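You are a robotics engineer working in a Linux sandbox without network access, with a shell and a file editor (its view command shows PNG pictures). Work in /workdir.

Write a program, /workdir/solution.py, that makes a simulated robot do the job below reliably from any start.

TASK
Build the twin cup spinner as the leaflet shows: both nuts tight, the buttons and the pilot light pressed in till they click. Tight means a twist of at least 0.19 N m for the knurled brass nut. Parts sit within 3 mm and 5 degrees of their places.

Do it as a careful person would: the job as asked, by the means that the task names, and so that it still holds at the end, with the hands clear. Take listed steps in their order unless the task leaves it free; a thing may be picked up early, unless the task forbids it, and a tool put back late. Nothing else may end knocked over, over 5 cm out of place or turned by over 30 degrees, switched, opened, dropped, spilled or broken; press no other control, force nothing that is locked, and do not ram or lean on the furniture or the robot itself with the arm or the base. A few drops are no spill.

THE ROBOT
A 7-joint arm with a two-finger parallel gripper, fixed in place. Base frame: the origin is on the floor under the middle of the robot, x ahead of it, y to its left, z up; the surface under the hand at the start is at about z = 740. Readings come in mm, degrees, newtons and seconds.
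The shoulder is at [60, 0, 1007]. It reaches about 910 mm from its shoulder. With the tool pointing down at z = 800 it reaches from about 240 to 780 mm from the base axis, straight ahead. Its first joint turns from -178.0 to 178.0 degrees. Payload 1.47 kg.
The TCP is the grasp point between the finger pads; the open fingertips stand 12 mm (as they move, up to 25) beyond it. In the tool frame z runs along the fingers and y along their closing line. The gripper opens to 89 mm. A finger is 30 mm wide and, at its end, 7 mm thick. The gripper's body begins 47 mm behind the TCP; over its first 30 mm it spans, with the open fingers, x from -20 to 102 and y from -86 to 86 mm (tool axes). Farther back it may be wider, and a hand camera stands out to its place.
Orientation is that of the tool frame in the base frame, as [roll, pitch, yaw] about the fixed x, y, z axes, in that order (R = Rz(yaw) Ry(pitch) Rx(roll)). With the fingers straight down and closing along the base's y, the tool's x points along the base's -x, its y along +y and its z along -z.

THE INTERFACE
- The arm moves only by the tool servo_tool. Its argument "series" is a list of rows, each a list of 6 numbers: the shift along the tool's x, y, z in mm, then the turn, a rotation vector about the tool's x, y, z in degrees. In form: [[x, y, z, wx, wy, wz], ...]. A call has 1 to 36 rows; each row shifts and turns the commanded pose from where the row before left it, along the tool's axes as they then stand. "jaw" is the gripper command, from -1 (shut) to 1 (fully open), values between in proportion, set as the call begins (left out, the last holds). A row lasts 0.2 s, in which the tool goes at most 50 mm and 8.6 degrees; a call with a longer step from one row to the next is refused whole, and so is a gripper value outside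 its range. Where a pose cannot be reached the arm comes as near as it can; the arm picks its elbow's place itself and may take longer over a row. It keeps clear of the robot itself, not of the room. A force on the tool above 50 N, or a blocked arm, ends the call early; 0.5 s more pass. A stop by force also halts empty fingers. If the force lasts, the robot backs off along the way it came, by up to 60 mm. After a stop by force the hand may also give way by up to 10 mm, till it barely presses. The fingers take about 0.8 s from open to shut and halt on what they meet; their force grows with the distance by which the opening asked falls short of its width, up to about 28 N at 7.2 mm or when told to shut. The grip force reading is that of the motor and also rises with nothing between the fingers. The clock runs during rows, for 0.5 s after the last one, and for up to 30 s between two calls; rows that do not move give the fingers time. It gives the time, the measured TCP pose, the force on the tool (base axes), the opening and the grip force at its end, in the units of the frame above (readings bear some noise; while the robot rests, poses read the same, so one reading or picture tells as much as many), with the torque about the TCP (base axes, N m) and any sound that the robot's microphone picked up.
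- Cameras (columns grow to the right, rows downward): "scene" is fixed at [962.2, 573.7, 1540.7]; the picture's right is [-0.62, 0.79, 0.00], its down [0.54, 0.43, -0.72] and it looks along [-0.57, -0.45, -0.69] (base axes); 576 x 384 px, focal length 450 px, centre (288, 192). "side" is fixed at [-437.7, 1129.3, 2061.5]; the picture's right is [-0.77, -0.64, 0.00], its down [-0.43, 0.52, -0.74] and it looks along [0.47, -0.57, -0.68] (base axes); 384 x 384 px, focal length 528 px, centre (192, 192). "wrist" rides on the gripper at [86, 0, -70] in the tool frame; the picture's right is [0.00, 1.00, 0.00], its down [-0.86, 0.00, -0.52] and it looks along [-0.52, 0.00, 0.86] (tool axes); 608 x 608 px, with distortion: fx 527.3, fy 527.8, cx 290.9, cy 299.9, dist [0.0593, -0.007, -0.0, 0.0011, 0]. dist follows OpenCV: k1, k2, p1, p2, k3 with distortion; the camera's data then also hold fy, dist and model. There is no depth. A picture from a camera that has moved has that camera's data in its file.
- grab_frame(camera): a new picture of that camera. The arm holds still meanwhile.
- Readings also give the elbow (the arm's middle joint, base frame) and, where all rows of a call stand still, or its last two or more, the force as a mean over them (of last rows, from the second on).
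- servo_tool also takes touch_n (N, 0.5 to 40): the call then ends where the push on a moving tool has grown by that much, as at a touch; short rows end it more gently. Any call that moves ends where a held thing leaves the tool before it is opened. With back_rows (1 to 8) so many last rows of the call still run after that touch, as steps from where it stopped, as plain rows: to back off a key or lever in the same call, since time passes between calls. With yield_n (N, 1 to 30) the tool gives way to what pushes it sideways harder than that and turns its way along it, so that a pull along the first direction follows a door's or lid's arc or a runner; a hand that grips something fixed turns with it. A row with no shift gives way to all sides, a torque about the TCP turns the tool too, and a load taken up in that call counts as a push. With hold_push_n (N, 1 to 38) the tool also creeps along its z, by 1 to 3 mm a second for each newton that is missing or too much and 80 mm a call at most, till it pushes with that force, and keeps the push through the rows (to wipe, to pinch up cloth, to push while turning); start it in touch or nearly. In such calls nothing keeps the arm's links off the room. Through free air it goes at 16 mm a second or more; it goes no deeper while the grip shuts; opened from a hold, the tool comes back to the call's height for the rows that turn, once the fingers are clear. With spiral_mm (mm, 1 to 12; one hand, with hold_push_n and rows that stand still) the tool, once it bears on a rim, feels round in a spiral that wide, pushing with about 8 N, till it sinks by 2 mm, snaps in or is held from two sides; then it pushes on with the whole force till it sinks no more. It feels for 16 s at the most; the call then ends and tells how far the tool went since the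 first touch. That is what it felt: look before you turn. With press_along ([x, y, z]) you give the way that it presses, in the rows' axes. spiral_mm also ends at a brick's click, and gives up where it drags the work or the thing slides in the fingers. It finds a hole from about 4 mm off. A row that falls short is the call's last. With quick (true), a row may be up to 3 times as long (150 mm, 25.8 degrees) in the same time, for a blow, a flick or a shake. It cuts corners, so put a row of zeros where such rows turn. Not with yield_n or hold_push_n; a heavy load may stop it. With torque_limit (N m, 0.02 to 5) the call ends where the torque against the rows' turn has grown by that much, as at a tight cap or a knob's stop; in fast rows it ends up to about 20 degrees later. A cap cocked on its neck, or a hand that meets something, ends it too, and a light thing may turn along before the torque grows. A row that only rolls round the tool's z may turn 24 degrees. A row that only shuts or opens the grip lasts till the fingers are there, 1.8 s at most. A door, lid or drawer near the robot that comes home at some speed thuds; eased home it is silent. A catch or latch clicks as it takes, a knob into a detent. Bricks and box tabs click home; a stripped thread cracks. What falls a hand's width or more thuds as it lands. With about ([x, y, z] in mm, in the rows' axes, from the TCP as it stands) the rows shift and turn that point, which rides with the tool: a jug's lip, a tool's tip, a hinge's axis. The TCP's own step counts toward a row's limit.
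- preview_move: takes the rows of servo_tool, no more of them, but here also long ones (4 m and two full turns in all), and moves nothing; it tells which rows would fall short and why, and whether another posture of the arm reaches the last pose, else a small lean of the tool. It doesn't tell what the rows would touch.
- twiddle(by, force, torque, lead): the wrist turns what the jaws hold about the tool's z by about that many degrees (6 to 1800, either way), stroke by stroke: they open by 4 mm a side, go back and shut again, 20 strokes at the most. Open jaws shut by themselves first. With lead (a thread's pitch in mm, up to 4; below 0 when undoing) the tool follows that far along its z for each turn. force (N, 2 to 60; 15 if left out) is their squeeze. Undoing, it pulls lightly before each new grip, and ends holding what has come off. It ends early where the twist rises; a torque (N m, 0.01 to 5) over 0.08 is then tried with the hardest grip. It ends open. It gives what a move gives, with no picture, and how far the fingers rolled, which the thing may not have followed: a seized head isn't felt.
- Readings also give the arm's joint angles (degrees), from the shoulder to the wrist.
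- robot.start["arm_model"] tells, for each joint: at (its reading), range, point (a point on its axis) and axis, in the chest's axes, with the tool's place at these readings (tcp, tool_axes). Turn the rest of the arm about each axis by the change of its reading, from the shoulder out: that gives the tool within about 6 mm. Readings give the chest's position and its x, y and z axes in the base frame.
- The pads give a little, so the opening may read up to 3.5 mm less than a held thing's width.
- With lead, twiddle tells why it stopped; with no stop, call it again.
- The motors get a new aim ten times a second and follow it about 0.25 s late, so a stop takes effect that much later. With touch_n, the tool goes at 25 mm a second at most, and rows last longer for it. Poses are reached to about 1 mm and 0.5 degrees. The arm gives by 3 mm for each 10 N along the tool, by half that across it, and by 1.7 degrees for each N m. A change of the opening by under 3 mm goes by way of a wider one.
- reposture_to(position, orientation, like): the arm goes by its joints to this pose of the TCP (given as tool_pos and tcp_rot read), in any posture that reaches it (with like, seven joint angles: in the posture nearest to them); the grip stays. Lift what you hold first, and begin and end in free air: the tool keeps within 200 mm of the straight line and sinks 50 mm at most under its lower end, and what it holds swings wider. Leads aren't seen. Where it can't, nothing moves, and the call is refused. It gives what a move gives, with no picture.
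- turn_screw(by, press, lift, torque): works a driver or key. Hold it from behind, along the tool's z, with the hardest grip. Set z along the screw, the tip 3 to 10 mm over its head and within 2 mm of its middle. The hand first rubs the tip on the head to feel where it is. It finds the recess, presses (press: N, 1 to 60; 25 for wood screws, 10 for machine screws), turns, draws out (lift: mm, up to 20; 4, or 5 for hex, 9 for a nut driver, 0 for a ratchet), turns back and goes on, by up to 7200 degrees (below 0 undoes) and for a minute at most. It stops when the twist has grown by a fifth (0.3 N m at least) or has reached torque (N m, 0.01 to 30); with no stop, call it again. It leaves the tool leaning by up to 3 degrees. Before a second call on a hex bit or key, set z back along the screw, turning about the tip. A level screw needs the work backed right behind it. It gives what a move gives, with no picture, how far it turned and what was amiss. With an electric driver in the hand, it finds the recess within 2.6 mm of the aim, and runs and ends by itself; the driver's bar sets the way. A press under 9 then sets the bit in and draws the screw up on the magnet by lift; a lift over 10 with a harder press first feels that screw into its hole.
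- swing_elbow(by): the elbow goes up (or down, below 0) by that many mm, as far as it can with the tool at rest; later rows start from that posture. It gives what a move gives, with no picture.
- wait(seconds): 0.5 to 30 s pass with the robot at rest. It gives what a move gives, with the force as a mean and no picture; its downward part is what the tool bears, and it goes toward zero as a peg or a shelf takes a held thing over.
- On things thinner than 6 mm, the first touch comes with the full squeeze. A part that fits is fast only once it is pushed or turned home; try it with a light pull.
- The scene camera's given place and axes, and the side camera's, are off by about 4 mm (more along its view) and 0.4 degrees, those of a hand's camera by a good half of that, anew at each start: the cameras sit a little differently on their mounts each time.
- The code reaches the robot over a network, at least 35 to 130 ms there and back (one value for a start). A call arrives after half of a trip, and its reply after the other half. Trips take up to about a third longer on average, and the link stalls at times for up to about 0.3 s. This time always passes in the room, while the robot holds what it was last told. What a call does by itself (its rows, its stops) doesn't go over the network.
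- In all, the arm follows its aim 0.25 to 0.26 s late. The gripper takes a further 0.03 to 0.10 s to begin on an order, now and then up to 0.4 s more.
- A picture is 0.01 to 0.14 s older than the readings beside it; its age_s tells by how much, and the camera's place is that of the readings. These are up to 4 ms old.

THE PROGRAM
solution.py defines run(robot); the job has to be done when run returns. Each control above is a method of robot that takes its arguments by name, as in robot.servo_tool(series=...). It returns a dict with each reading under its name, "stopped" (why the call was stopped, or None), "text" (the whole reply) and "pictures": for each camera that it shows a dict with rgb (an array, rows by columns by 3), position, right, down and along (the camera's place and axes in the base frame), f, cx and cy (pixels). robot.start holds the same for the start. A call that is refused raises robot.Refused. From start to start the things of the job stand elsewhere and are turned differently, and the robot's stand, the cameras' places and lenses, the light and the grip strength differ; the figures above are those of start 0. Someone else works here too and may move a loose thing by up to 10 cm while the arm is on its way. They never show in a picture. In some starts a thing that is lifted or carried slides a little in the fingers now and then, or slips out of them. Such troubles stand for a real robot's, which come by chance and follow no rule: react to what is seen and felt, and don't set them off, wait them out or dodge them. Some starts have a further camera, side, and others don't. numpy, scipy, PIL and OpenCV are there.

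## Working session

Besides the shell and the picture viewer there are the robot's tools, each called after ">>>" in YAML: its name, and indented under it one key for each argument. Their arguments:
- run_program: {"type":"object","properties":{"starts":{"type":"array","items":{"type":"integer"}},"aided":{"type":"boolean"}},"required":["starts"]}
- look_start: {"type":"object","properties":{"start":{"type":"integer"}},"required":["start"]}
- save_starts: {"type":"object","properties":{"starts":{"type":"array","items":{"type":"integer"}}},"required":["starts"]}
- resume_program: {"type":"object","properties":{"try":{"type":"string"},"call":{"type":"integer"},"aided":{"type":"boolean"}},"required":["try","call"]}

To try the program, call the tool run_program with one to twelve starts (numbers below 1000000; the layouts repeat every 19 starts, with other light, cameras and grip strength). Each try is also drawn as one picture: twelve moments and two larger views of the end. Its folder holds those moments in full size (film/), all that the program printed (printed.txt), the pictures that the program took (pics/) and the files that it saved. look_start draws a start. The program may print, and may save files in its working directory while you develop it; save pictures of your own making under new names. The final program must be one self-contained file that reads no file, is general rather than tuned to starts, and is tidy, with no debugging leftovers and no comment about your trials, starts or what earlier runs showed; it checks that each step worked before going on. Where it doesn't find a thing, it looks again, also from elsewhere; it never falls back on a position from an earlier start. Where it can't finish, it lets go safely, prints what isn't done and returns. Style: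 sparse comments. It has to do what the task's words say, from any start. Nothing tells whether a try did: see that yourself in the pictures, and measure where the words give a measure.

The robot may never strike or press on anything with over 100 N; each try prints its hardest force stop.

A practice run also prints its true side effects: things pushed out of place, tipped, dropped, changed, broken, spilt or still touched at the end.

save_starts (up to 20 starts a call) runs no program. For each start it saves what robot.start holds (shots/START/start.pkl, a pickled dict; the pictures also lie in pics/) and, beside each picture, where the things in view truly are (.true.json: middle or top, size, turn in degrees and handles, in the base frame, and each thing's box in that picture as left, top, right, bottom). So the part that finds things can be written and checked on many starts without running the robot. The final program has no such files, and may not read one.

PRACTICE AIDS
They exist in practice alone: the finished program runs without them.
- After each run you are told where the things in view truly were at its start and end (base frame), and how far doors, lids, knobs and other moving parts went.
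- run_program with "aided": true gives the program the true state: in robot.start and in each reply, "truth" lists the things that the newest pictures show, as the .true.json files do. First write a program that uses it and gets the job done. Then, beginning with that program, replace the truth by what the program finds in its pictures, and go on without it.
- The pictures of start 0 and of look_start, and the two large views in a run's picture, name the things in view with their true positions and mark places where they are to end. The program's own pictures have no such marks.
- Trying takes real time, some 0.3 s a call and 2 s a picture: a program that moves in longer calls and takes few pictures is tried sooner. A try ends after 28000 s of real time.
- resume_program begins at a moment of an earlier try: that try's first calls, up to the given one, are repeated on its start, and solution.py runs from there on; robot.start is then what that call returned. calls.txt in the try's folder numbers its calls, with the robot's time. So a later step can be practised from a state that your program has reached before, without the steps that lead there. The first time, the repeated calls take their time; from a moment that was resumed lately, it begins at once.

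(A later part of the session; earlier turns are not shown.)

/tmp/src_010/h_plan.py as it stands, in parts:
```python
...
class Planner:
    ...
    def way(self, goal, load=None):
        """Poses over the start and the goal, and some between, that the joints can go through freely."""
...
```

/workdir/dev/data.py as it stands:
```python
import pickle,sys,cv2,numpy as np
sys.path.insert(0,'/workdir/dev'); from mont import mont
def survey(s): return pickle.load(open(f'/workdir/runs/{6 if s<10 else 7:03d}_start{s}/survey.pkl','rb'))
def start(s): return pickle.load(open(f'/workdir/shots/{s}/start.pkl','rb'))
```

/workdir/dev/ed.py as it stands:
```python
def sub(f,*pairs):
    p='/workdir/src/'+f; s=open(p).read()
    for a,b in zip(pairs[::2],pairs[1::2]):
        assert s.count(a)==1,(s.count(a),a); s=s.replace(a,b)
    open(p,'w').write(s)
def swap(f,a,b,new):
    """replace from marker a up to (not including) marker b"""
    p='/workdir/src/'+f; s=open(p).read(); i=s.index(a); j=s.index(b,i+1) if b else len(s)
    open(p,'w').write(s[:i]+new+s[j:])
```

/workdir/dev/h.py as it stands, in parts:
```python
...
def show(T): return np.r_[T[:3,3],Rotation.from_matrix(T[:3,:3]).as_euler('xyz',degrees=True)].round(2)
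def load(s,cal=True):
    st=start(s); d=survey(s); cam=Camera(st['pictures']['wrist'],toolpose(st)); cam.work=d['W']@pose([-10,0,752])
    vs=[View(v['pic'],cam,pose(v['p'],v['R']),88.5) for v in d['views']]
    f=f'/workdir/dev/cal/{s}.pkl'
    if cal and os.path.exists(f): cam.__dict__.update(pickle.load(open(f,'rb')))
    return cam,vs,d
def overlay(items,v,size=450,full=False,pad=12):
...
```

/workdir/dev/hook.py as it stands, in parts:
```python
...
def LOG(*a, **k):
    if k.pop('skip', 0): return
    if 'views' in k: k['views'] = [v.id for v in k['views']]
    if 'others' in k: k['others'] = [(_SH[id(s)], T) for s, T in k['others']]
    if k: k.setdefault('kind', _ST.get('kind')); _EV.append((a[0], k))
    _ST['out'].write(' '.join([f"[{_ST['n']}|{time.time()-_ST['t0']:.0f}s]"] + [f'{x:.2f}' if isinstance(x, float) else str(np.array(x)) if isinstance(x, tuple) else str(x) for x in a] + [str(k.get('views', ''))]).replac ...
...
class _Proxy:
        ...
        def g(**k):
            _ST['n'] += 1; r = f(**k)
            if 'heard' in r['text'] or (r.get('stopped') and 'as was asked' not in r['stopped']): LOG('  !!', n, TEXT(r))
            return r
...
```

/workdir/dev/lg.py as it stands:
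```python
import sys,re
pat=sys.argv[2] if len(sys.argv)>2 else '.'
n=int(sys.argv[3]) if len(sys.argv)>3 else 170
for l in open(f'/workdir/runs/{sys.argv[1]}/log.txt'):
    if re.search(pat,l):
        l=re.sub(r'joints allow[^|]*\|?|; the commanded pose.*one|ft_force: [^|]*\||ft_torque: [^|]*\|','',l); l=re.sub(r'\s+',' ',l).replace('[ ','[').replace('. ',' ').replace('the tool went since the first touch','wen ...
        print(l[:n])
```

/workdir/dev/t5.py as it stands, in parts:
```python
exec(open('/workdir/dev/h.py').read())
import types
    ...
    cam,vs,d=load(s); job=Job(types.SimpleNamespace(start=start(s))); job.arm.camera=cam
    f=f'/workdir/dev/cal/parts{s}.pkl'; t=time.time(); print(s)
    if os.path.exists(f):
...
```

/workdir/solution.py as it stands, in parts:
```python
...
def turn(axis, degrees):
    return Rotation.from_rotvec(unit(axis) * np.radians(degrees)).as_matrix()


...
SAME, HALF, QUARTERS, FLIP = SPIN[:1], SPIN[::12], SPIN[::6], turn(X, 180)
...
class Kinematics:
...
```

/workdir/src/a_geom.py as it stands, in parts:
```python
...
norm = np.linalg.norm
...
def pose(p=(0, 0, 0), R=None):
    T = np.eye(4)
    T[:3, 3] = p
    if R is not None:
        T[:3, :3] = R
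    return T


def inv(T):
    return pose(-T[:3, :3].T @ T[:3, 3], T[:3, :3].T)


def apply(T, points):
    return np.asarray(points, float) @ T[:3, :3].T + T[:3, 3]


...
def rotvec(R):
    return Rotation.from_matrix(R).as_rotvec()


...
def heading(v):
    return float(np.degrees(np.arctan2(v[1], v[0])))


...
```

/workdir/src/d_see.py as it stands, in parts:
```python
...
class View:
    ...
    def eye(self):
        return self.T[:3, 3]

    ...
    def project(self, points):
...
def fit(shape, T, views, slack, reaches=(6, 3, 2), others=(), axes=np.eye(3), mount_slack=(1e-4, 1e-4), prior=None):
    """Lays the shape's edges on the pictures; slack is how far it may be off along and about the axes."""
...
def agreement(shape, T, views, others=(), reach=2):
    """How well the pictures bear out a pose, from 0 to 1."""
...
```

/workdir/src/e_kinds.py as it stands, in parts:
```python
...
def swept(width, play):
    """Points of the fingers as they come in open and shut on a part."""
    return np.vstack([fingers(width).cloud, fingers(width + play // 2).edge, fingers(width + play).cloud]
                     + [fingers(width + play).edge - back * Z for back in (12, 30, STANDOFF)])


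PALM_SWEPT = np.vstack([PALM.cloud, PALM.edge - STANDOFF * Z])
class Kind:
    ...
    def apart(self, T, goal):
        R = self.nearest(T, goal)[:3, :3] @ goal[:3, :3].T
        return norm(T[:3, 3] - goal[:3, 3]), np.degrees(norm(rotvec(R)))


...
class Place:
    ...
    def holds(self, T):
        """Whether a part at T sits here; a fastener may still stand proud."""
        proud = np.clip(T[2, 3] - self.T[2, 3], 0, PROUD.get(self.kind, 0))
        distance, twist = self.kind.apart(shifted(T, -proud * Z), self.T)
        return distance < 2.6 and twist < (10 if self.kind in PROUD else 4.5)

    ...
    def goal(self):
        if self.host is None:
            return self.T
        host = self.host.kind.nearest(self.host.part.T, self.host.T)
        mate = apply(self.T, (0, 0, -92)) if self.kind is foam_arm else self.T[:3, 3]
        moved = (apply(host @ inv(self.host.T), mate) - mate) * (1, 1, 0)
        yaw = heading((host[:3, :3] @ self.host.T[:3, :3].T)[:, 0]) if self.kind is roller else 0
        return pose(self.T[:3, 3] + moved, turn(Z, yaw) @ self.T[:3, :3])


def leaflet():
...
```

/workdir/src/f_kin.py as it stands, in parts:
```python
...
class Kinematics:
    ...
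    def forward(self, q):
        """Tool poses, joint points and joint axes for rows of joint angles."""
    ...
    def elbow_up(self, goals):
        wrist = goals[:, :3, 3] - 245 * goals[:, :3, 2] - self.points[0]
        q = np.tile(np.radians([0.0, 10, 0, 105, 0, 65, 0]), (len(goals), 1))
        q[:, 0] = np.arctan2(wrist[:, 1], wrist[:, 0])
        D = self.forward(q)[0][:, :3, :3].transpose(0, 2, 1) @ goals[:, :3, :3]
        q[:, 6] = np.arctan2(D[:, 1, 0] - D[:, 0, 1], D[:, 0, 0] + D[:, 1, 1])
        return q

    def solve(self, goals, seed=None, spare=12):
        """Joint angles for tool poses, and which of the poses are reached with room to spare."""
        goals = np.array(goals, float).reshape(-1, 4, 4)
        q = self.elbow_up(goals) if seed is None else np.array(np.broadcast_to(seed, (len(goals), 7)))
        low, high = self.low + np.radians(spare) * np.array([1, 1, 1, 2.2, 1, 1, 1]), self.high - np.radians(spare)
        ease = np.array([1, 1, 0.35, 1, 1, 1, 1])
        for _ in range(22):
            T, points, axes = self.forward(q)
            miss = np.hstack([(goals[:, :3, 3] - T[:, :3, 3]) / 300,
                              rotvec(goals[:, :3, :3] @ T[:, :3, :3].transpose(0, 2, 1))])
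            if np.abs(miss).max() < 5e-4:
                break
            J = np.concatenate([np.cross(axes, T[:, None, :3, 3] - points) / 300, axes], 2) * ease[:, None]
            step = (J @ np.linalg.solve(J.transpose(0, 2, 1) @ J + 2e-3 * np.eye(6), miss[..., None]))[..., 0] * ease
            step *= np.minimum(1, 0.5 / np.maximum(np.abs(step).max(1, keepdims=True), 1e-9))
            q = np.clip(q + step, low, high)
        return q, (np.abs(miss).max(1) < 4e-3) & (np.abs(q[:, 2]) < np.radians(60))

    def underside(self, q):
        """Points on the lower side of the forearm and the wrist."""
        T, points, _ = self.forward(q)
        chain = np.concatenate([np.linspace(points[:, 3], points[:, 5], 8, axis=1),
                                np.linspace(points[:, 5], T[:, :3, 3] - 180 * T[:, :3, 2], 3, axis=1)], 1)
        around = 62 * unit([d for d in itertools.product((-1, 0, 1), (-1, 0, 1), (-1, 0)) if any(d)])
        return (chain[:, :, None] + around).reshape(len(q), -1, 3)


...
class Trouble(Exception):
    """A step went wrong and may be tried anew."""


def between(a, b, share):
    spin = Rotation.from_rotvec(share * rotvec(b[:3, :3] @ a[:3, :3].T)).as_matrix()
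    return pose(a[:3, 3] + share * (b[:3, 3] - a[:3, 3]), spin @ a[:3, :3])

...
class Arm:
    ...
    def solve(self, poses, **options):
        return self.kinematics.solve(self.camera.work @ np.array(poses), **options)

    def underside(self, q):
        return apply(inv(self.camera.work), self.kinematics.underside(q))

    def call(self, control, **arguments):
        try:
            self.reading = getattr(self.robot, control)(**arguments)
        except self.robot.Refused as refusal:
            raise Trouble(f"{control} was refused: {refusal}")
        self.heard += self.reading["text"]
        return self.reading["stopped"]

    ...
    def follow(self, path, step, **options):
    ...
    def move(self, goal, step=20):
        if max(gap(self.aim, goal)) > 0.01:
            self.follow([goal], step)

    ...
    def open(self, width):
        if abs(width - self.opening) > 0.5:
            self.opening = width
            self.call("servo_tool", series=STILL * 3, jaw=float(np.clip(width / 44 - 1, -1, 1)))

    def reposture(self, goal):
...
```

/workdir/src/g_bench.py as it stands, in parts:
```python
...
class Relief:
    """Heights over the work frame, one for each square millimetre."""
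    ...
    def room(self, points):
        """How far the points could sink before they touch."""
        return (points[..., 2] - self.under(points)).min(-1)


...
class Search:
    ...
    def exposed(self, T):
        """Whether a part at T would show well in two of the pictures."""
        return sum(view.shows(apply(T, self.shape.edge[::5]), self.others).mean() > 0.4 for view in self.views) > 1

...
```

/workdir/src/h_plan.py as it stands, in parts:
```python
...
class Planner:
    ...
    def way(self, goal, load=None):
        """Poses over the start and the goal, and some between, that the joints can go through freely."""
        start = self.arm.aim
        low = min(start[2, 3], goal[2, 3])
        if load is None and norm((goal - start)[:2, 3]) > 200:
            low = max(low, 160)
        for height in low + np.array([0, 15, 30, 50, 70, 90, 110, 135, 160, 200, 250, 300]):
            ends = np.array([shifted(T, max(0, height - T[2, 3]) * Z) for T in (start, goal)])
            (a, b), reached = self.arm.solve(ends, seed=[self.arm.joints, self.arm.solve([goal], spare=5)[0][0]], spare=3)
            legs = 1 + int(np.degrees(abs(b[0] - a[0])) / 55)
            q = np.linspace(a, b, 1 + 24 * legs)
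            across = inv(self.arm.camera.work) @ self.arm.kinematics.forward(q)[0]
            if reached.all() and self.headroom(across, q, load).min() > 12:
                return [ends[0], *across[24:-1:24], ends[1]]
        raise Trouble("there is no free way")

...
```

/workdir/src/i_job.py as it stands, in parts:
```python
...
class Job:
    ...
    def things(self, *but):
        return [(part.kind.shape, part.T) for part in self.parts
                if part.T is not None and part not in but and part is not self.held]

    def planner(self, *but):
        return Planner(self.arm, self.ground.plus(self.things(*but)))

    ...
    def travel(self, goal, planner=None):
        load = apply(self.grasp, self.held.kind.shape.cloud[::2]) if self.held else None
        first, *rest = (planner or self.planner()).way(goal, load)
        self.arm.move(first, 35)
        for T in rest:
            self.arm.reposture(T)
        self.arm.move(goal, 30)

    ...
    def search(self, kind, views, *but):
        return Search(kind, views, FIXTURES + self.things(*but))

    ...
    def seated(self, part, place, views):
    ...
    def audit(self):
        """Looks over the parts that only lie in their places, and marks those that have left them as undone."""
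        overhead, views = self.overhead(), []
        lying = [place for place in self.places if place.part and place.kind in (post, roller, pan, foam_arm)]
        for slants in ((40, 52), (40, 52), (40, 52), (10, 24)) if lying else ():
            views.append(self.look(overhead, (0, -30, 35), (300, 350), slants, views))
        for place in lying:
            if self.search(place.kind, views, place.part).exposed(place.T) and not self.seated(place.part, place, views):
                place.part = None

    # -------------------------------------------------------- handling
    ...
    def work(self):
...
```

View /workdir/start0/pics/000_scene.png

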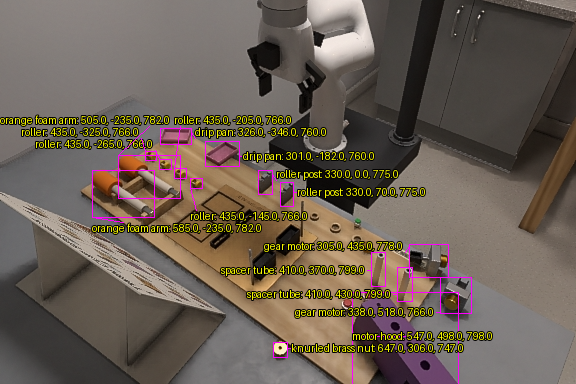

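```bash
cd /workdir && ls runs/011_start12 runs/011_start12/film | head -40; sed -n 138,152p runs/011_start12/calls.txt | cut -c1-260; ls shots/12/pics shots/2/pics; python3 - <<'E'
import cv2,glob,numpy as np
fs=['start0/pics/000_side.png']+[sorted(glob.glob(f'runs/011_start{s}/film/*'))[k] for s,k in ((12,5),)]+glob.glob('shots/2/pics/*scene.png')
print(fs)
ims=[cv2.imread(f) for f in fs]; ims=[cv2.resize(i,None,fx=384/i.shape[0],fy=384/i.shape[0]) for i in ims]
cv2.imwrite('/tmp/a.png',np.hstack(ims))
E
```

```text
runs/011_start12:
calls.txt
film
film.png
log.pkl
log.txt
pics
printed.txt
solution.py

runs/011_start12/film:
00_0s.png
01_27s.png
02_52s.png
03_75s.png
04_131s.png
05_167s.png
06_201s.png
07_259s.png
08_325s.png
09_405s.png
10_504s.png
11_610s.png
138 231.9 s servo_tool
139 232.9 s wait
140 233.0 s grab_frame
141 236.3 s servo_tool
142 237.8 s servo_tool
143 240.0 s servo_tool
144 241.1 s wait
145 241.2 s grab_frame
146 244.7 s servo_tool
147 246.3 s wait
148 247.3 s reposture_to
149 252.0 s servo_tool
150 253.6 s servo_tool
151 255.7 s servo_tool
152 257.0 s servo_tool
shots/12/pics:
000_scene.json
000_scene.png
000_scene.true.json
000_side.json
000_side.png
000_side.true.json
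000_wrist.json
000_wrist.png
000_wrist.true.json

shots/2/pics:
000_scene.json
000_scene.png
000_scene.true.json
000_side.json
000_side.png
000_side.true.json
000_wrist.json
000_wrist.png
000_wrist.true.json
['start0/pics/000_side.png', 'runs/011_start12/film/05_167s.png', 'shots/2/pics/000_scene.png']
```

View /tmp/a.png

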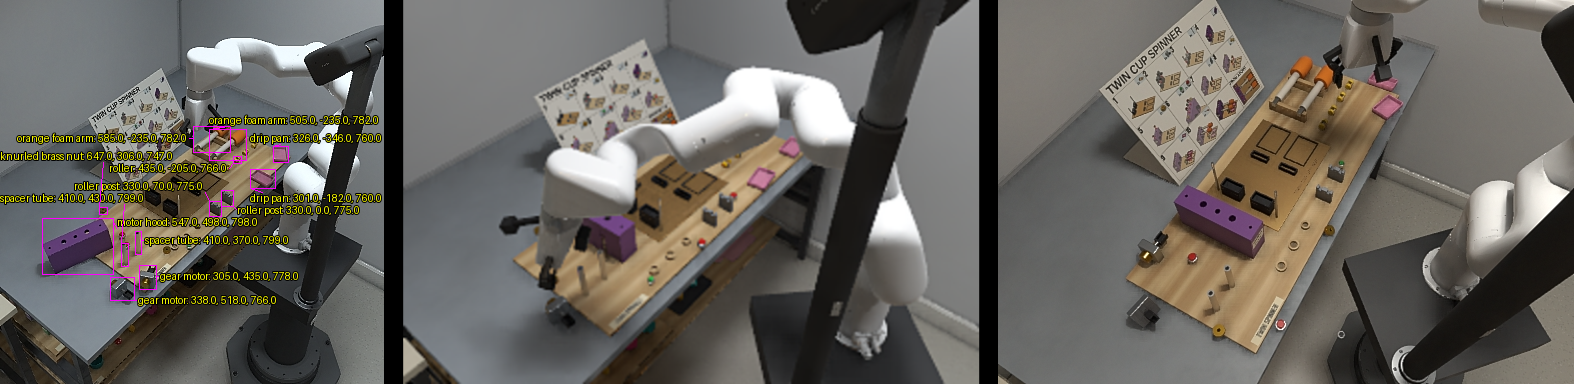

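```bash
cd /workdir && export OMP_NUM_THREADS=1 OPENBLAS_NUM_THREADS=1 && cp -r src /tmp/src_ctx4 && python3 - <<'E'
exec(open('dev/ed.py').read())
sub('h_plan.py','''        """Poses over the start and the goal, and some between, that the joints can go through freely."""''',
'''        """A pose over the start, and legs from there to one over the goal, along which the joints turn evenly."""''',
"                return [ends[0], *across[24:-1:24], ends[1]]","                return ends[0], np.split(np.array([*across[1:-1], ends[1]]), legs)")
sub('i_job.py','''        first, *rest = (planner or self.planner()).way(goal, load)
        self.arm.move(first, 35)
        for T in rest:
            self.arm.reposture(T)
''','''        first, legs = (planner or self.planner()).way(goal, load)
        self.arm.move(first, 35)
        for leg in legs:
            try:
                self.arm.reposture(leg[-1])
            except Refusal:
                LOG("refused", self.arm.reading["joint angles"])
                self.arm.follow(leg, 25)
''')
sub('f_kin.py','''    """A step went wrong and may be tried anew."""
''','''    """A step went wrong and may be tried anew."""


class Refusal(Trouble):
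    """The robot did not take a call."""
''','raise Trouble(f"{control} was refused','raise Refusal(f"{control} was refused')
sub('e_kinds.py',"        if self.host is None:\n","        if self.host is None or self.host.part is None:\n")
sub('i_job.py','''            if self.search(place.kind, views, place.part).exposed(place.T) and not self.seated(place.part, place, views):
                place.part = None
''','''            search = self.search(place.kind, views, place.part)
            T = fit(place.kind.shape, place.goal, views, (2, 2, 1, 1.5, 1.5, 3), (8, 4, 2), search.others)
            score = agreement(place.kind.shape, T, views, search.others, 3)
            LOG("audit", place.kind.name, (T - place.T)[:3, 3], place.kind.apart(T, place.T), score, search.exposed(place.T),
                views=views, T=T, others=self.things(place.part), kind=place.kind.name)
            if search.exposed(place.T) and (score < 0.15 or score > 0.4 and not place.holds(T)):
                place.part = None
''')
E
cat > dev/t9.py <<'E'
# shows the rough poses of chosen parts on the survey pictures
exec(open('/workdir/dev/h.py').read())
ims=[]
for a in sys.argv[1:]:
    s,i=map(int,a.split(':')); cam,vs,d=load(s); Ts=pickle.load(open(f'/workdir/dev/cal/parts{s}.pkl','rb')); k=leaflet()[i].kind; T=Ts[i]
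    v=min(vs,key=lambda v:norm(v.project(T[None,:3,3])[0]-(300,250)))
    b=(cam.work@T)[:2,3]; print(a,k.name,show(T).round(),'base r',round(norm(b)),'yaw',round(heading(cam.work[:3,0])))
    ims.append(overlay([(k.shape,T)],v,260,pad=50)); cv2.putText(ims[-1],a,(3,14),0,.5,(255,255,255))
while len(ims)%6: ims.append(ims[0]*0)
cv2.imwrite('/tmp/a.png',np.vstack([np.hstack(ims[i:i+6]) for i in range(0,len(ims),6)]))
E
python3 dev/t9.py 1:5 1:6 2:5 2:6 3:5 3:6 16:5 16:6 17:5 17:6 10:5 10:6 14:5 14:6 8:7 18:7 17:8 17:9 6:0 6:1 10:0 10:1 16:4 13:4
```

```text
1:5 nut [-210.   10.   -2.   -3.  -32.   11.] base r 283 yaw 0
1:6 nut [-214.  332.    1.  -35.  -89.   32.] base r 394 yaw 0
2:5 nut [-112.  419.    7.   -1.   -3.  -15.] base r 533 yaw 45
2:6 nut [-210.   93.   -3.   13.  -34.   -6.] base r 330 yaw 45
3:5 nut [130. 430.  -3.  -4. -32. -83.] base r 797 yaw 45
3:6 nut [ 152.  314.    1.   13.  -89. -171.] base r 761 yaw 45
16:5 nut [ 59. 353.   7.   1.  -7. 127.] base r 654 yaw 0
16:6 nut [-221.  140.   -1.  -28.  -90.   25.] base r 303 yaw 0
17:5 nut [-131.  465.   -4.    0.   -0.   -0.] base r 654 yaw 45
17:6 nut [-215.  342.    1.   12.  -88.  -16.] base r 508 yaw 45
10:5 nut [ 93. 430.  -1.  -1. -50. -92.] base r 827 yaw 45
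10:6 nut [-51. 455.  -5.  -3.  -2.  18.] base r 716 yaw 45
14:5 nut [-137.   55.    7.    3.    2.   -6.] base r 554 yaw 45
14:6 nut [-135.  318.    8.   -1.   -2.    0.] base r 617 yaw 45
8:7 pilot light [-224.   -9.   -4.  169.  -88. -168.] base r 281 yaw 0
18:7 pilot light [-181.   99.   10.   -0.   -1.   -3.] base r 313 yaw 0
17:8 button [-28. 287.  12.   1.  -1.  -3.] base r 631 yaw 45
17:9 button [-185.  468.   -1. -180.   -8.  155.] base r 619 yaw 45
6:0 motor [185. 282.  14.   1.   1. -17.] base r 825 yaw 45
6:1 motor [-146.  459.   11.   91.   -2.  179.] base r 639 yaw 45
10:0 motor [  9. 422.  26.   0.  -0.  91.] base r 749 yaw 45
10:1 motor [188. 299.  14.   1.   1. -30.] base r 866 yaw 45
16:4 hood [-116.  507.   14. -178.   90.   88.] base r 630 yaw 0
13:4 hood [173. 340.  46.   5.   2.  61.] base r 836 yaw 45
```

View /tmp/a.png

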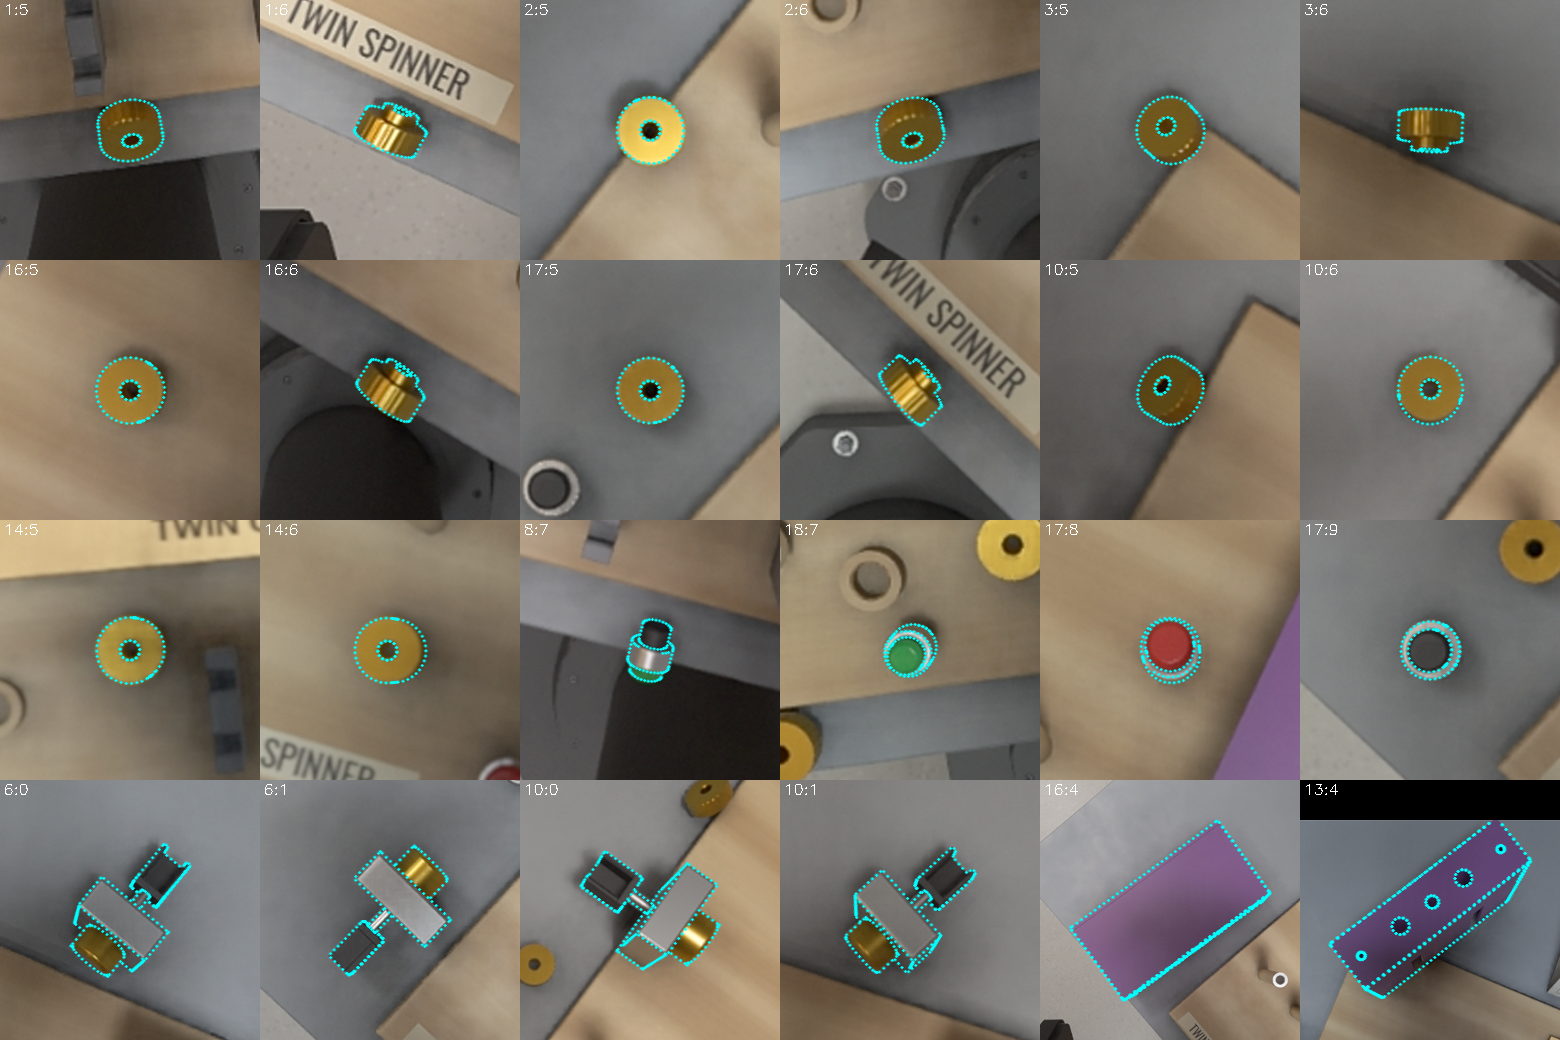

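```bash
cd /workdir && python3 dev/lg.py 011_start12 'plan|closed|inhand|TROUBLE|!!' 200 | head -16; python3 dev/lg.py 011_start2 '====|closed|inhand|TROUBLE|!!' 170 | head -44
```

```text
[76|250s] plan True [-148 343.8 69 -180 -0 -172.8] [60 118 105.1 180 0 0 ] 20 38.00 
[82|259s] closed 20.30 20 [0.5 0.6 0.3 0.1 -0 -0.1] [1.2, 0.0, 1.4] 
[85|265s] inhand [0.1 -0.1 -0.2] [0.16 -0.13 0.08] 0.79 20.30 [26] 
[90|276s] inhand [-0.1 0.2 -0.1] [-0.14 0.01 0.13] 0.78 20.30 [27] 
[104|302s] plan True [-89.5 455.3 43.5 -180 30 174.3] [-42 102.7 91.5 180 30 -90 ] 46 64.00 
[111|311s] closed 45.60 46 [-0.1 0 1 -0.2 -0.2 -0.1] [-0.2, -0.3, 0.3] 
[114|317s] inhand [0.1 0 0 ] [-0 -0.27 0.12] 0.77 45.60 [32] 
[115|321s] !! servo_tool width: 0.1 | heard: thud | stopped in row 7: the held thing left the tool 
[115|321s] TROUBLE stopped in row 7: the held thing left the tool 
[135|351s] plan True [-89.3 459.1 44 -180 30 175.7] [-42 102.7 91.5 180 30 -90 ] 46 64.00 
[142|361s] closed 45.90 46 [-0.5 0 0.6 0 -0.1 -0.1] [-1.0, 0.2, -0.2] 
[145|367s] inhand [-0 -0.1 -0.1] [-0.13 -0.27 0.23] 0.74 45.90 [40] 
[147|371s] TROUBLE reposture_to was refused: it found no way there; nothing moved 
[160|389s] plan True [-88.8 459.9 43.3 180 30 175.5] [-42 102.7 91.5 180 30 -90 ] 46 64.00 
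[167|399s] closed 46.20 46 [0.6 0 0.2 -0 -0 -0.1] [0.2, 1.0, -0.4] 
[170|404s] inhand [0.1 -0.2 0 ] [0.09 -0.23 -0.06] 0.77 46.20 [44] 
[70|241s] ==== place 0 motor robot time 86.80 [72.0, -59.3, 1.1, 158.8, -7.1, 50.3, 15.4] 
[83|273s] closed 45.70 46 [0.2 -0.7 -1.6 -0 0.1 0.1] [0.6, -0.3, 0.2] 
[86|279s] inhand [-0 0.1 0 ] [-0.11 0.1 0.02] 0.50 45.70 [26] 
[91|289s] inhand [0 0 -0.1] [0.08 -0.01 -0.06] 0.53 45.70 [27] 
[105|308s] ==== place 1 motor robot time 171.80 [41.9, 17.4, 2.1, 107.1, 17.0, 56.7, -100.7] 
[119|327s] closed 20.20 20 [0.2 -0 -0.1 -0.1 0 -0 ] [-0.2, 0.1, -0.7] 
[122|333s] inhand [0.2 0.4 0.1] [0.08 0.02 0.01] 0.73 20.20 [32] 
[127|348s] inhand [0.1 0.2 -0.1] [-0.05 0.07 0.02] 0.67 20.20 [33] 
[132|357s] ==== place 1 motor robot time 222.90 [108.4, 17.3, -0.5, 122.2, -47.5, 36.5, 100.9] 
[133|357s] TROUBLE reposture_to was refused: it found no way there; nothing moved 
[135|360s] ==== place 1 motor robot time 228.00 [109.2, 10.6, 2.3, 123.4, -43.1, 42.2, 97.9] 
[148|378s] closed 19.90 20 [-0.5 0.4 0.2 0 -0 -0.2] [-0.2, -0.7, 0.5] 
[151|383s] inhand [0.3 0.3 -0 ] [0.16 -0.03 -0.24] 0.62 19.90 [37] 
[156|395s] inhand [0.1 -0.6 0.1] [0.1 -0.01 0.14] 0.75 19.90 [38] 
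[168|411s] ==== place 1 motor robot time 281.00 [100.8, 34.8, -15.6, 149.6, -20.5, -66.5, 7.9] 
[181|428s] closed 46.00 46 [0 0.1 0.6 -0 -0.1 0.2] [-0.5, 0.1, 2.8] 
[184|434s] inhand [0.1 -0 -0.2] [-0.05 -0.02 -0.13] 0.76 46.00 [42] 
[190|448s] inhand [-0 0.2 -0 ] [0.23 0.02 -0.02] 0.64 46.00 [43] 
[199|470s] ==== place 2 spacer tube robot time 331.10 [35.2, 7.4, 0.0, 124.4, 35.1, 59.2, 58.9] 
[213|499s] closed 13.90 14 [0.1 -0.9 -0.8 -0.2 0.1 -0.1] [-0.1, -0.2, 0.1] 
[216|506s] inhand [-0.1 -0.1 0 ] [0.13 0.14 -0.29] 0.75 13.90 [48] 
[220|515s] inhand [0 -0 0.] [0.14 -0.01 -0.15] 0.77 13.90 [49] 
[231|544s] ==== place 3 spacer tube robot time 390.60 [49.8, 25.2, 1.9, 93.8, -0.7, 60.9, 6.8] 
[245|563s] closed 14.00 14 [-0.4 -1.2 -0.3 -0.1 0.1 -0.2] [-0.1, -0.2, -1.1] 
[248|568s] inhand [-0.2 -0.3 -0 ] [0.21 0.17 -0.08] 0.64 14.00 [54] 
[252|575s] inhand [-0 -0.1 -0 ] [0.15 -0.03 -0.24] 0.81 14.00 [55] 
[268|612s] ==== place 4 hood robot time 454.50 [51.9, -5.5, 2.4, 133.9, 0.5, 51.3, 8.8] 
[282|634s] closed 52.80 53 [0.9 -0.6 -0.7 -0.1 -0.1 0.1] [-0.3, 0.5, 0.8] 
[285|641s] inhand [0.1 0.1 -0.1] [-0.06 0.05 0.26] 0.73 52.80 [60] 
[287|646s] !! reposture_to width: 0.1 | stopped: the held thing left the tool 
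[287|646s] TROUBLE the held thing left the tool 
[361|749s] ==== place 4 hood robot time 576.30 [-20.1, 17.1, 0.6, 109.9, 67.2, 32.8, -95.1] 
[369|766s] TROUBLE there is no way to take the hood 
[370|768s] ==== place 4 hood robot time 606.10 [84.0, 26.6, 1.9, 77.4, -14.0, 81.6, -65.8] 
[376|777s] TROUBLE there is no way to take the hood 
[377|779s] ==== place 4 hood robot time 618.60 [63.5, 2.3, -9.0, 112.2, 15.6, 61.3, 103.2] 
[383|790s] TROUBLE there is no way to take the hood 
[384|792s] ==== place 4 hood robot time 631.80 [81.7, 8.7, 4.5, 103.5, -16.1, 66.6, -91.5] 
[390|800s] TROUBLE there is no way to take the hood 
[391|802s] ==== place 4 hood robot time 643.60 [57.9, 2.4, -3.4, 112.1, 15.1, 61.3, 103.4] 
[397|811s] TROUBLE there is no way to take the hood 
[398|812s] ==== place 4 hood robot time 655.40 [83.3, 8.7, 2.8, 103.7, -15.7, 66.3, -91.8] 
[404|821s] TROUBLE there is no way to take the hood 
[405|822s] ==== place 4 hood robot time 667.20 [60.6, 2.6, -6.3, 111.8, 15.5, 61.7, 103.0] 
```

```bash
cd /workdir && export OMP_NUM_THREADS=1 OPENBLAS_NUM_THREADS=1 && cat > dev/t10.py <<'E'
# why a part cannot be taken
exec(open('/workdir/dev/h.py').read())
def scene(s,i):
    cam,vs,d=load(s); job=Job(types.SimpleNamespace(start=start(s))); job.arm.camera=cam
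    for p,T in zip(job.parts,pickle.load(open(f'/workdir/dev/cal/parts{s}.pkl','rb'))): p.T=T
    for place,part in list(zip(job.places,job.parts))[:i]: part.T=place.T; place.part=part
    return job,job.parts[i],job.places[i]
for a in sys.argv[1:]:
    job,part,place=scene(*map(int,a.split(':'))); k=part.kind; P=job.planner(part); arm=job.arm
    poses=np.array([part.T@pose(R=S)@g.T for g in k.grips for S in k.turns]); w=np.repeat([g.width for g in k.grips],len(k.turns))
    lean=np.degrees(np.arccos(np.clip(-poses[:,2,2],-1,1))); slope=np.degrees(np.arcsin(np.clip(abs(poses[:,2,1]),0,1)))
    m=(lean<62)&(slope<36); poses,w,lean=poses[m],w[m],lean[m]
    q,r=arm.solve(poses); r2=arm.solve(poses+pose(110*Z)-np.eye(4),seed=q,spare=9)[1]; u=P.wide.room(arm.underside(q))>10
    palm=np.array([P.near.room(apply(T,PALM_SWEPT))>4 for T in poses]); f=np.array([P.tight.room(apply(T,swept(round(x),6)))>.8 for T,x in zip(poses,w)])
    r0=arm.solve(poses,spare=2)[1]
    print(a,k.name,'grips',len(k.grips),'/',len(k.all_grips),'lean ok',m.sum(),'fingers',f.sum(),'+palm',(f&palm).sum(),'+reach(0 spare)',(f&palm&r0).sum(),'+reach',(f&palm&r).sum(),'+rise',(f&palm&r&r2).sum(),'+under',(f&palm&r&r2&u).sum())
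E
python3 dev/t10.py 1:5 1:6 2:6 3:5 3:6 16:6 17:6 10:5 14:5 8:7 18:7 17:9 6:0 10:1 16:4 13:4
```

```text
1:5 nut grips 552 / 552 lean ok 2112 fingers 70 +palm 53 +reach(0 spare) 8 +reach 0 +rise 0 +under 0
1:6 nut grips 552 / 552 lean ok 3494 fingers 140 +palm 111 +reach(0 spare) 104 +reach 92 +rise 92 +under 92
2:6 nut grips 552 / 552 lean ok 1914 fingers 18 +palm 10 +reach(0 spare) 3 +reach 0 +rise 0 +under 0
3:5 nut grips 552 / 552 lean ok 2112 fingers 50 +palm 40 +reach(0 spare) 7 +reach 7 +rise 7 +under 7
3:6 nut grips 552 / 552 lean ok 3494 fingers 54 +palm 32 +reach(0 spare) 4 +reach 4 +rise 4 +under 4
16:6 nut grips 552 / 552 lean ok 3494 fingers 1336 +palm 894 +reach(0 spare) 857 +reach 279 +rise 279 +under 279
17:6 nut grips 552 / 552 lean ok 3428 fingers 120 +palm 97 +reach(0 spare) 96 +reach 93 +rise 93 +under 93
10:5 nut grips 552 / 552 lean ok 1232 fingers 78 +palm 62 +reach(0 spare) 6 +reach 6 +rise 6 +under 6
14:5 nut grips 552 / 552 lean ok 2200 fingers 204 +palm 31 +reach(0 spare) 31 +reach 29 +rise 29 +under 29
8:7 pilot light grips 240 / 240 lean ok 760 fingers 32 +palm 26 +reach(0 spare) 5 +reach 0 +rise 0 +under 0
18:7 pilot light grips 240 / 240 lean ok 2160 fingers 432 +palm 166 +reach(0 spare) 64 +reach 0 +rise 0 +under 0
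17:9 button grips 240 / 240 lean ok 1940 fingers 734 +palm 644 +reach(0 spare) 590 +reach 567 +rise 564 +under 564
6:0 motor grips 852 / 1200 lean ok 306 fingers 170 +palm 26 +reach(0 spare) 0 +reach 0 +rise 0 +under 0
10:1 motor grips 852 / 1200 lean ok 306 fingers 242 +palm 29 +reach(0 spare) 0 +reach 0 +rise 0 +under 0Traceback (most recent call last):
  File "/workdir/dev/t10.py", line 13, in <module>
    q,r=arm.solve(poses); r2=arm.solve(poses+pose(110*Z)-np.eye(4),seed=q,spare=9)[1]; u=P.wide.room(arm.underside(q))>10
        ~~~~~~~~~^^^^^^^
  File "/workdir/src/f_kin.py", line 126, in solve
    return self.kinematics.solve(self.camera.work @ np.array(poses), **options)
           ~~~~~~~~~~~~~~~~~~~~~^^^^^^^^^^^^^^^^^^^^^^^^^^^^^^^^^^^^^^^^^^^^^^^
  File "/workdir/src/f_kin.py", line 47, in solve
    if np.abs(miss).max() < 5e-4:
       ~~~~~~~~~~~~~~~~^^
    return umr_maximum(a, axis, None, out, keepdims, initial, where)
ValueError: zero-size array to reduction operation maximum which has no identity
```

```bash
cd /workdir && export OMP_NUM_THREADS=1 OPENBLAS_NUM_THREADS=1 && python3 - <<'E'
exec(open('/workdir/dev/h.py').read())
K=Kinematics(start(0))
for x,z,l in [(240,800,0),(260,800,0),(280,760,0),(300,760,0),(320,760,0),(340,760,0),(280,760,15),(280,760,30),(280,760,-15),(330,760,-15),(780,800,0),(790,800,0),(780,870,0),(866,790,-15),(866,790,-30),(900,790,-30)]:
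    q,r=K.solve([pose((x,0,z),turn(Y,l)@FLIP)],spare=0); print(x,z,l,np.degrees(q[0]).round(),r)
for s in range(19):
    st=start(s); print(s,st['chest position'],end='; ')
E
grep -l preview_move runs/*/solution.py | head -3; grep -h -i -A3 "preview" runs/00[2-5]*/printed.txt | cut -c1-400 | head
```

```text
240 800 0 [ -0. -52.   0. 181.   0.  46.  -0.] [False]
260 800 0 [ -0. -41.   0. 181.   0.  40.  -0.] [False]
280 760 0 [ -0. -20.  -0. 179.   0.  20.  -0.] [ True]
300 760 0 [ -0. -15.  -0. 175.   0.  20.  -0.] [ True]
320 760 0 [ -0. -11.  -0. 171.   0.  19.  -0.] [ True]
340 760 0 [ -0.  -7.  -0. 167.   0.  19.  -0.] [ True]
280 760 15 [ -0.  -9.  -0. 166.  -0.  38.  -0.] [ True]
280 760 30 [ -0.   4.  -0. 153.  -0.  53.  -0.] [ True]
280 760 -15 [ -0. -37.   0. 181.   0.   9.  -0.] [False]
330 760 -15 [  0. -10.  -0. 181.   0.  -6.  -0.] [ True]
780 800 0 [-0. 70. -0. 35.  0. 75. -0.] [ True]
790 800 0 [-0. 75.  0. 26. -0. 79. -0.] [False]
780 870 0 [-0. 70.  0. 23. -0. 86. -0.] [False]
866 790 -15 [-0. 92.  0.  0. -0. 71. -0.] [False]
866 790 -30 [-0. 64.  0. 58.  0. 27. -0.] [ True]
900 790 -30 [-0. 84.  0. 23. -0. 43. -0.] [False]
0 [-0.1, 0.2, 1006.8]; 1 [-0.1, -0.1, 1006.9]; 2 [0.2, 0.1, 1007.0]; 3 [-0.1, -0.1, 1007.1]; 4 [-0.1, -0.0, 1007.0]; 5 [0.0, 0.0, 1007.0]; 6 [0.1, 0.0, 1007.1]; 7 [0.1, -0.0, 1007.0]; 8 [0.1, -0.0, 1006.8]; 9 [-0.0, -0.1, 1007.2]; 10 [0.0, -0.2, 1007.0]; 11 [0.1, -0.1, 1007.0]; 12 [0.0, 0.1, 1006.9]; 13 [0.1, -0.1, 1006.9]; 14 [0.0, -0.0, 1007.0]; 15 [-0.0, 0.2, 1006.9]; 16 [0.1, -0.0, 1007.1]; 17 [-0.1, -0.2, 1007.0]; 18 [0.0, 0.0, 1007.1]; runs/002_start0/solution.py
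```

```bash
cd /workdir && export OMP_NUM_THREADS=1 OPENBLAS_NUM_THREADS=1 && cat >> dev/h.py <<'E'
def scene(s,i=0):
    cam,vs,d=load(s); job=Job(types.SimpleNamespace(start=start(s))); job.arm.camera=cam
    for p,T in zip(job.parts,pickle.load(open(f'/workdir/dev/cal/parts{s}.pkl','rb'))): p.T=T
    for place,part in list(zip(job.places,job.parts))[:i]: part.T=place.T; place.part=part
    return job,job.parts[i],job.places[i]
def plan_view(job,x=(-260,300),y=(-480,600),k=.5):
    z=job.planner().relief.z; im=cv2.applyColorMap(np.clip(22*np.sqrt(z+13),0,255).astype(np.uint8),cv2.COLORMAP_TURBO)
    sh=apply(inv(job.arm.camera.work),job.arm.kinematics.points[0])[:2]-Relief.CORNER
    for r in (260,720,840): cv2.circle(im,(int(sh[1]),int(sh[0])),r,(255,255,255),1)
    im=im[x[0]+450:x[1]+450,y[0]+750:y[1]+750][::-1,::-1]
    return cv2.resize(im,None,fx=k,fy=k,interpolation=cv2.INTER_AREA)
E
python3 - <<'E'
exec(open('/workdir/dev/h.py').read())
ims=[]
for s in range(19):
    job=scene(s)[0]; im=plan_view(job,y=(-130,600),k=.43); cv2.putText(im,str(s),(3,14),0,.5,(255,255,255)); ims.append(im)
ims.append(im*0)
cv2.imwrite('/tmp/a.png',np.vstack([np.hstack(ims[i:i+5]) for i in range(0,20,5)]))
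E
```

```text
(no output)
```

View /tmp/a.png

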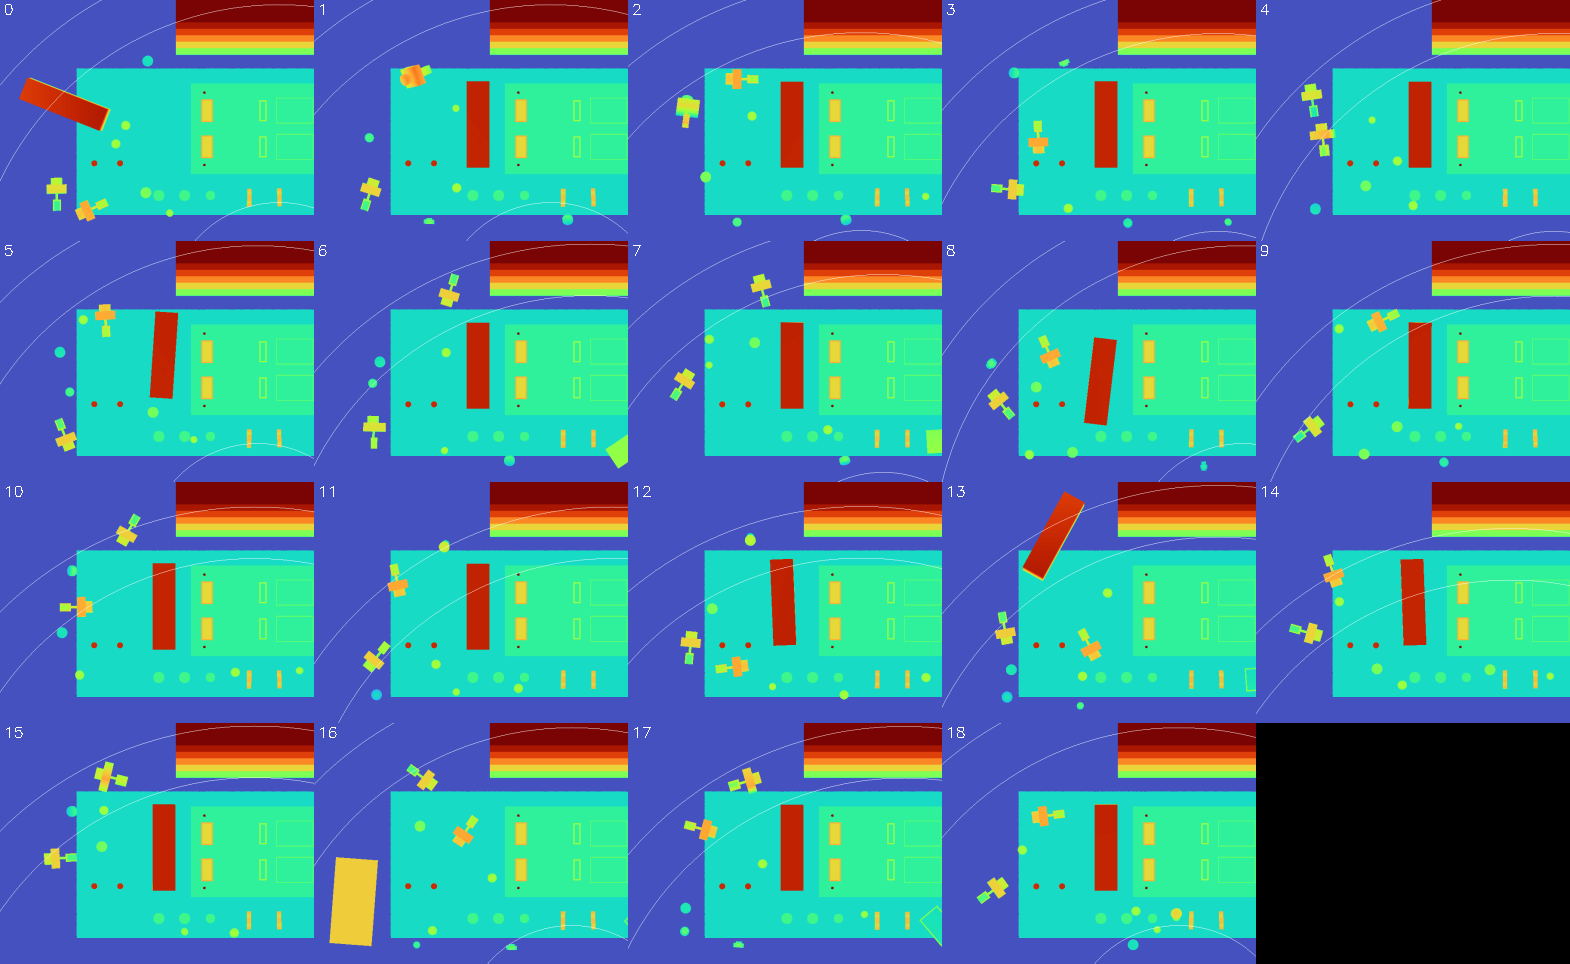

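```bash
cd /workdir && export OMP_NUM_THREADS=1 OPENBLAS_NUM_THREADS=1 && python3 - <<'E'
exec(open('dev/ed.py').read())
swap('f_kin.py',"    def solve(self, goals, seed=None, spare=12):","    def underside(self, q):\n        \"\"\"",'''    def solve(self, goals, seed=None, spare=12):
        """Joint angles for tool poses, and which of the poses are reached with room to spare."""
        goals = np.array(goals, float).reshape(-1, 4, 4)
        q = self.elbow_up(goals) if seed is None else np.array(np.broadcast_to(seed, (len(goals), 7)))
        low = self.low + np.radians(spare) * np.array([1, 1, 1, 2.6, 1, 1, 1])
        high = self.high - np.radians(spare) * np.array([1, 1, 1, 0.5, 1, 1, 1])
        pinned = np.zeros(q.shape, bool)
        for _ in range(30):
            T, points, axes = self.forward(q)
            miss = np.hstack([(goals[:, :3, 3] - T[:, :3, 3]) / 300,
                              rotvec(goals[:, :3, :3] @ T[:, :3, :3].transpose(0, 2, 1))])
            if np.abs(miss).max() < 5e-4:
                break
            ease = np.array([1, 1, 0.35, 1, 1, 1, 1]) * ~pinned
            J = np.concatenate([np.cross(axes, T[:, None, :3, 3] - points) / 300, axes], 2) * ease[..., None]
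            step = (J @ np.linalg.solve(J.transpose(0, 2, 1) @ J + 1e-3 * np.eye(6), miss[..., None]))[..., 0] * ease
            step *= np.minimum(1, 0.5 / np.maximum(np.abs(step).max(1, keepdims=True), 1e-9))
            pinned = (q + step < low) | (q + step > high)
            q = np.clip(q + step, low, high)
        return q, (np.abs(miss).max(1) < 4e-3) & (np.abs(q[:, 2]) < np.radians(60))

''')
sub('f_kin.py',"[0.0, 10, 0, 105, 0, 65, 0]","[0.0, 10, 0, 105, 8, 65, 0]")
E
python3 - <<'E'
exec(open('/workdir/dev/h.py').read())
K=Kinematics(start(0))
for x,z,l in [(240,800,0),(260,800,0),(280,760,0),(280,870,0),(280,920,0),(280,1000,0),(300,760,0),(320,760,0),(340,760,0),(280,760,15),(280,760,30),(280,760,-15),(330,760,-15),(500,760,0),(500,760,-45),(770,800,0),(780,800,0),(866,790,-30),(890,790,-30)]:
    t=time.time(); q,r=K.solve([pose((x,0,z),turn(Y,l)@turn(Z,a)@FLIP) for a in (0,90,-90)]); print(x,z,l,np.degrees(q[0]).round(),r)
E
```

```text
240 800 0 [ -61. -104.   81.  175.   83.  124.  -55.] [False False False]
260 800 0 [-53. -85.  74. 175.  73.  86. -48.] [False False False]
280 760 0 [-44. -30.  63. 175.  56.  32. -36.] [False False False]
280 870 0 [ -0. -48.   0. 172.   0.  57.  -0.] [ True  True  True]
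280 920 0 [ -0. -53.   0. 165.   0.  68.  -0.] [ True  True  True]
280 1000 0 [ -0. -54.   0. 153.   0.  81.  -0.] [ True  True  True]
300 760 0 [ -1. -15.   1. 175.   0.  20.  -0.] [False False False]
320 760 0 [ -0. -11.   0. 171.   0.  19.  -0.] [ True  True  True]
340 760 0 [ -0.  -7.   0. 167.   0.  19.  -0.] [ True  True  True]
280 760 15 [ -0.  -9.   0. 166.   0.  38.  -0.] [ True  True  True]
280 760 30 [ -0.   4.  -0. 153.  -0.  53.  -0.] [ True  True  True]
280 760 -15 [ 11. -10.  17. 175. 110.  -4. -82.] [False False False]
330 760 -15 [ 12.  -6.   8. 173.  72.  -5. -52.] [ True  True  True]
500 760 0 [  0.  17.  -0. 135.   0.  28.  -0.] [ True  True  True]
500 760 -45 [ -0.  31.  -0. 159.  -0. -55.   0.] [ True  True  True]
770 800 0 [ 0. 64. -0. 46.  0. 70. -0.] [ True  True  True]
780 800 0 [ 0. 70. -0. 35.  0. 75. -0.] [ True  True  True]
866 790 -30 [ 1. 64. -1. 58.  2. 27. -1.] [ True  True  True]
890 790 -30 [ 0. 75. -1. 40.  1. 36. -1.] [ True  True  True]
```

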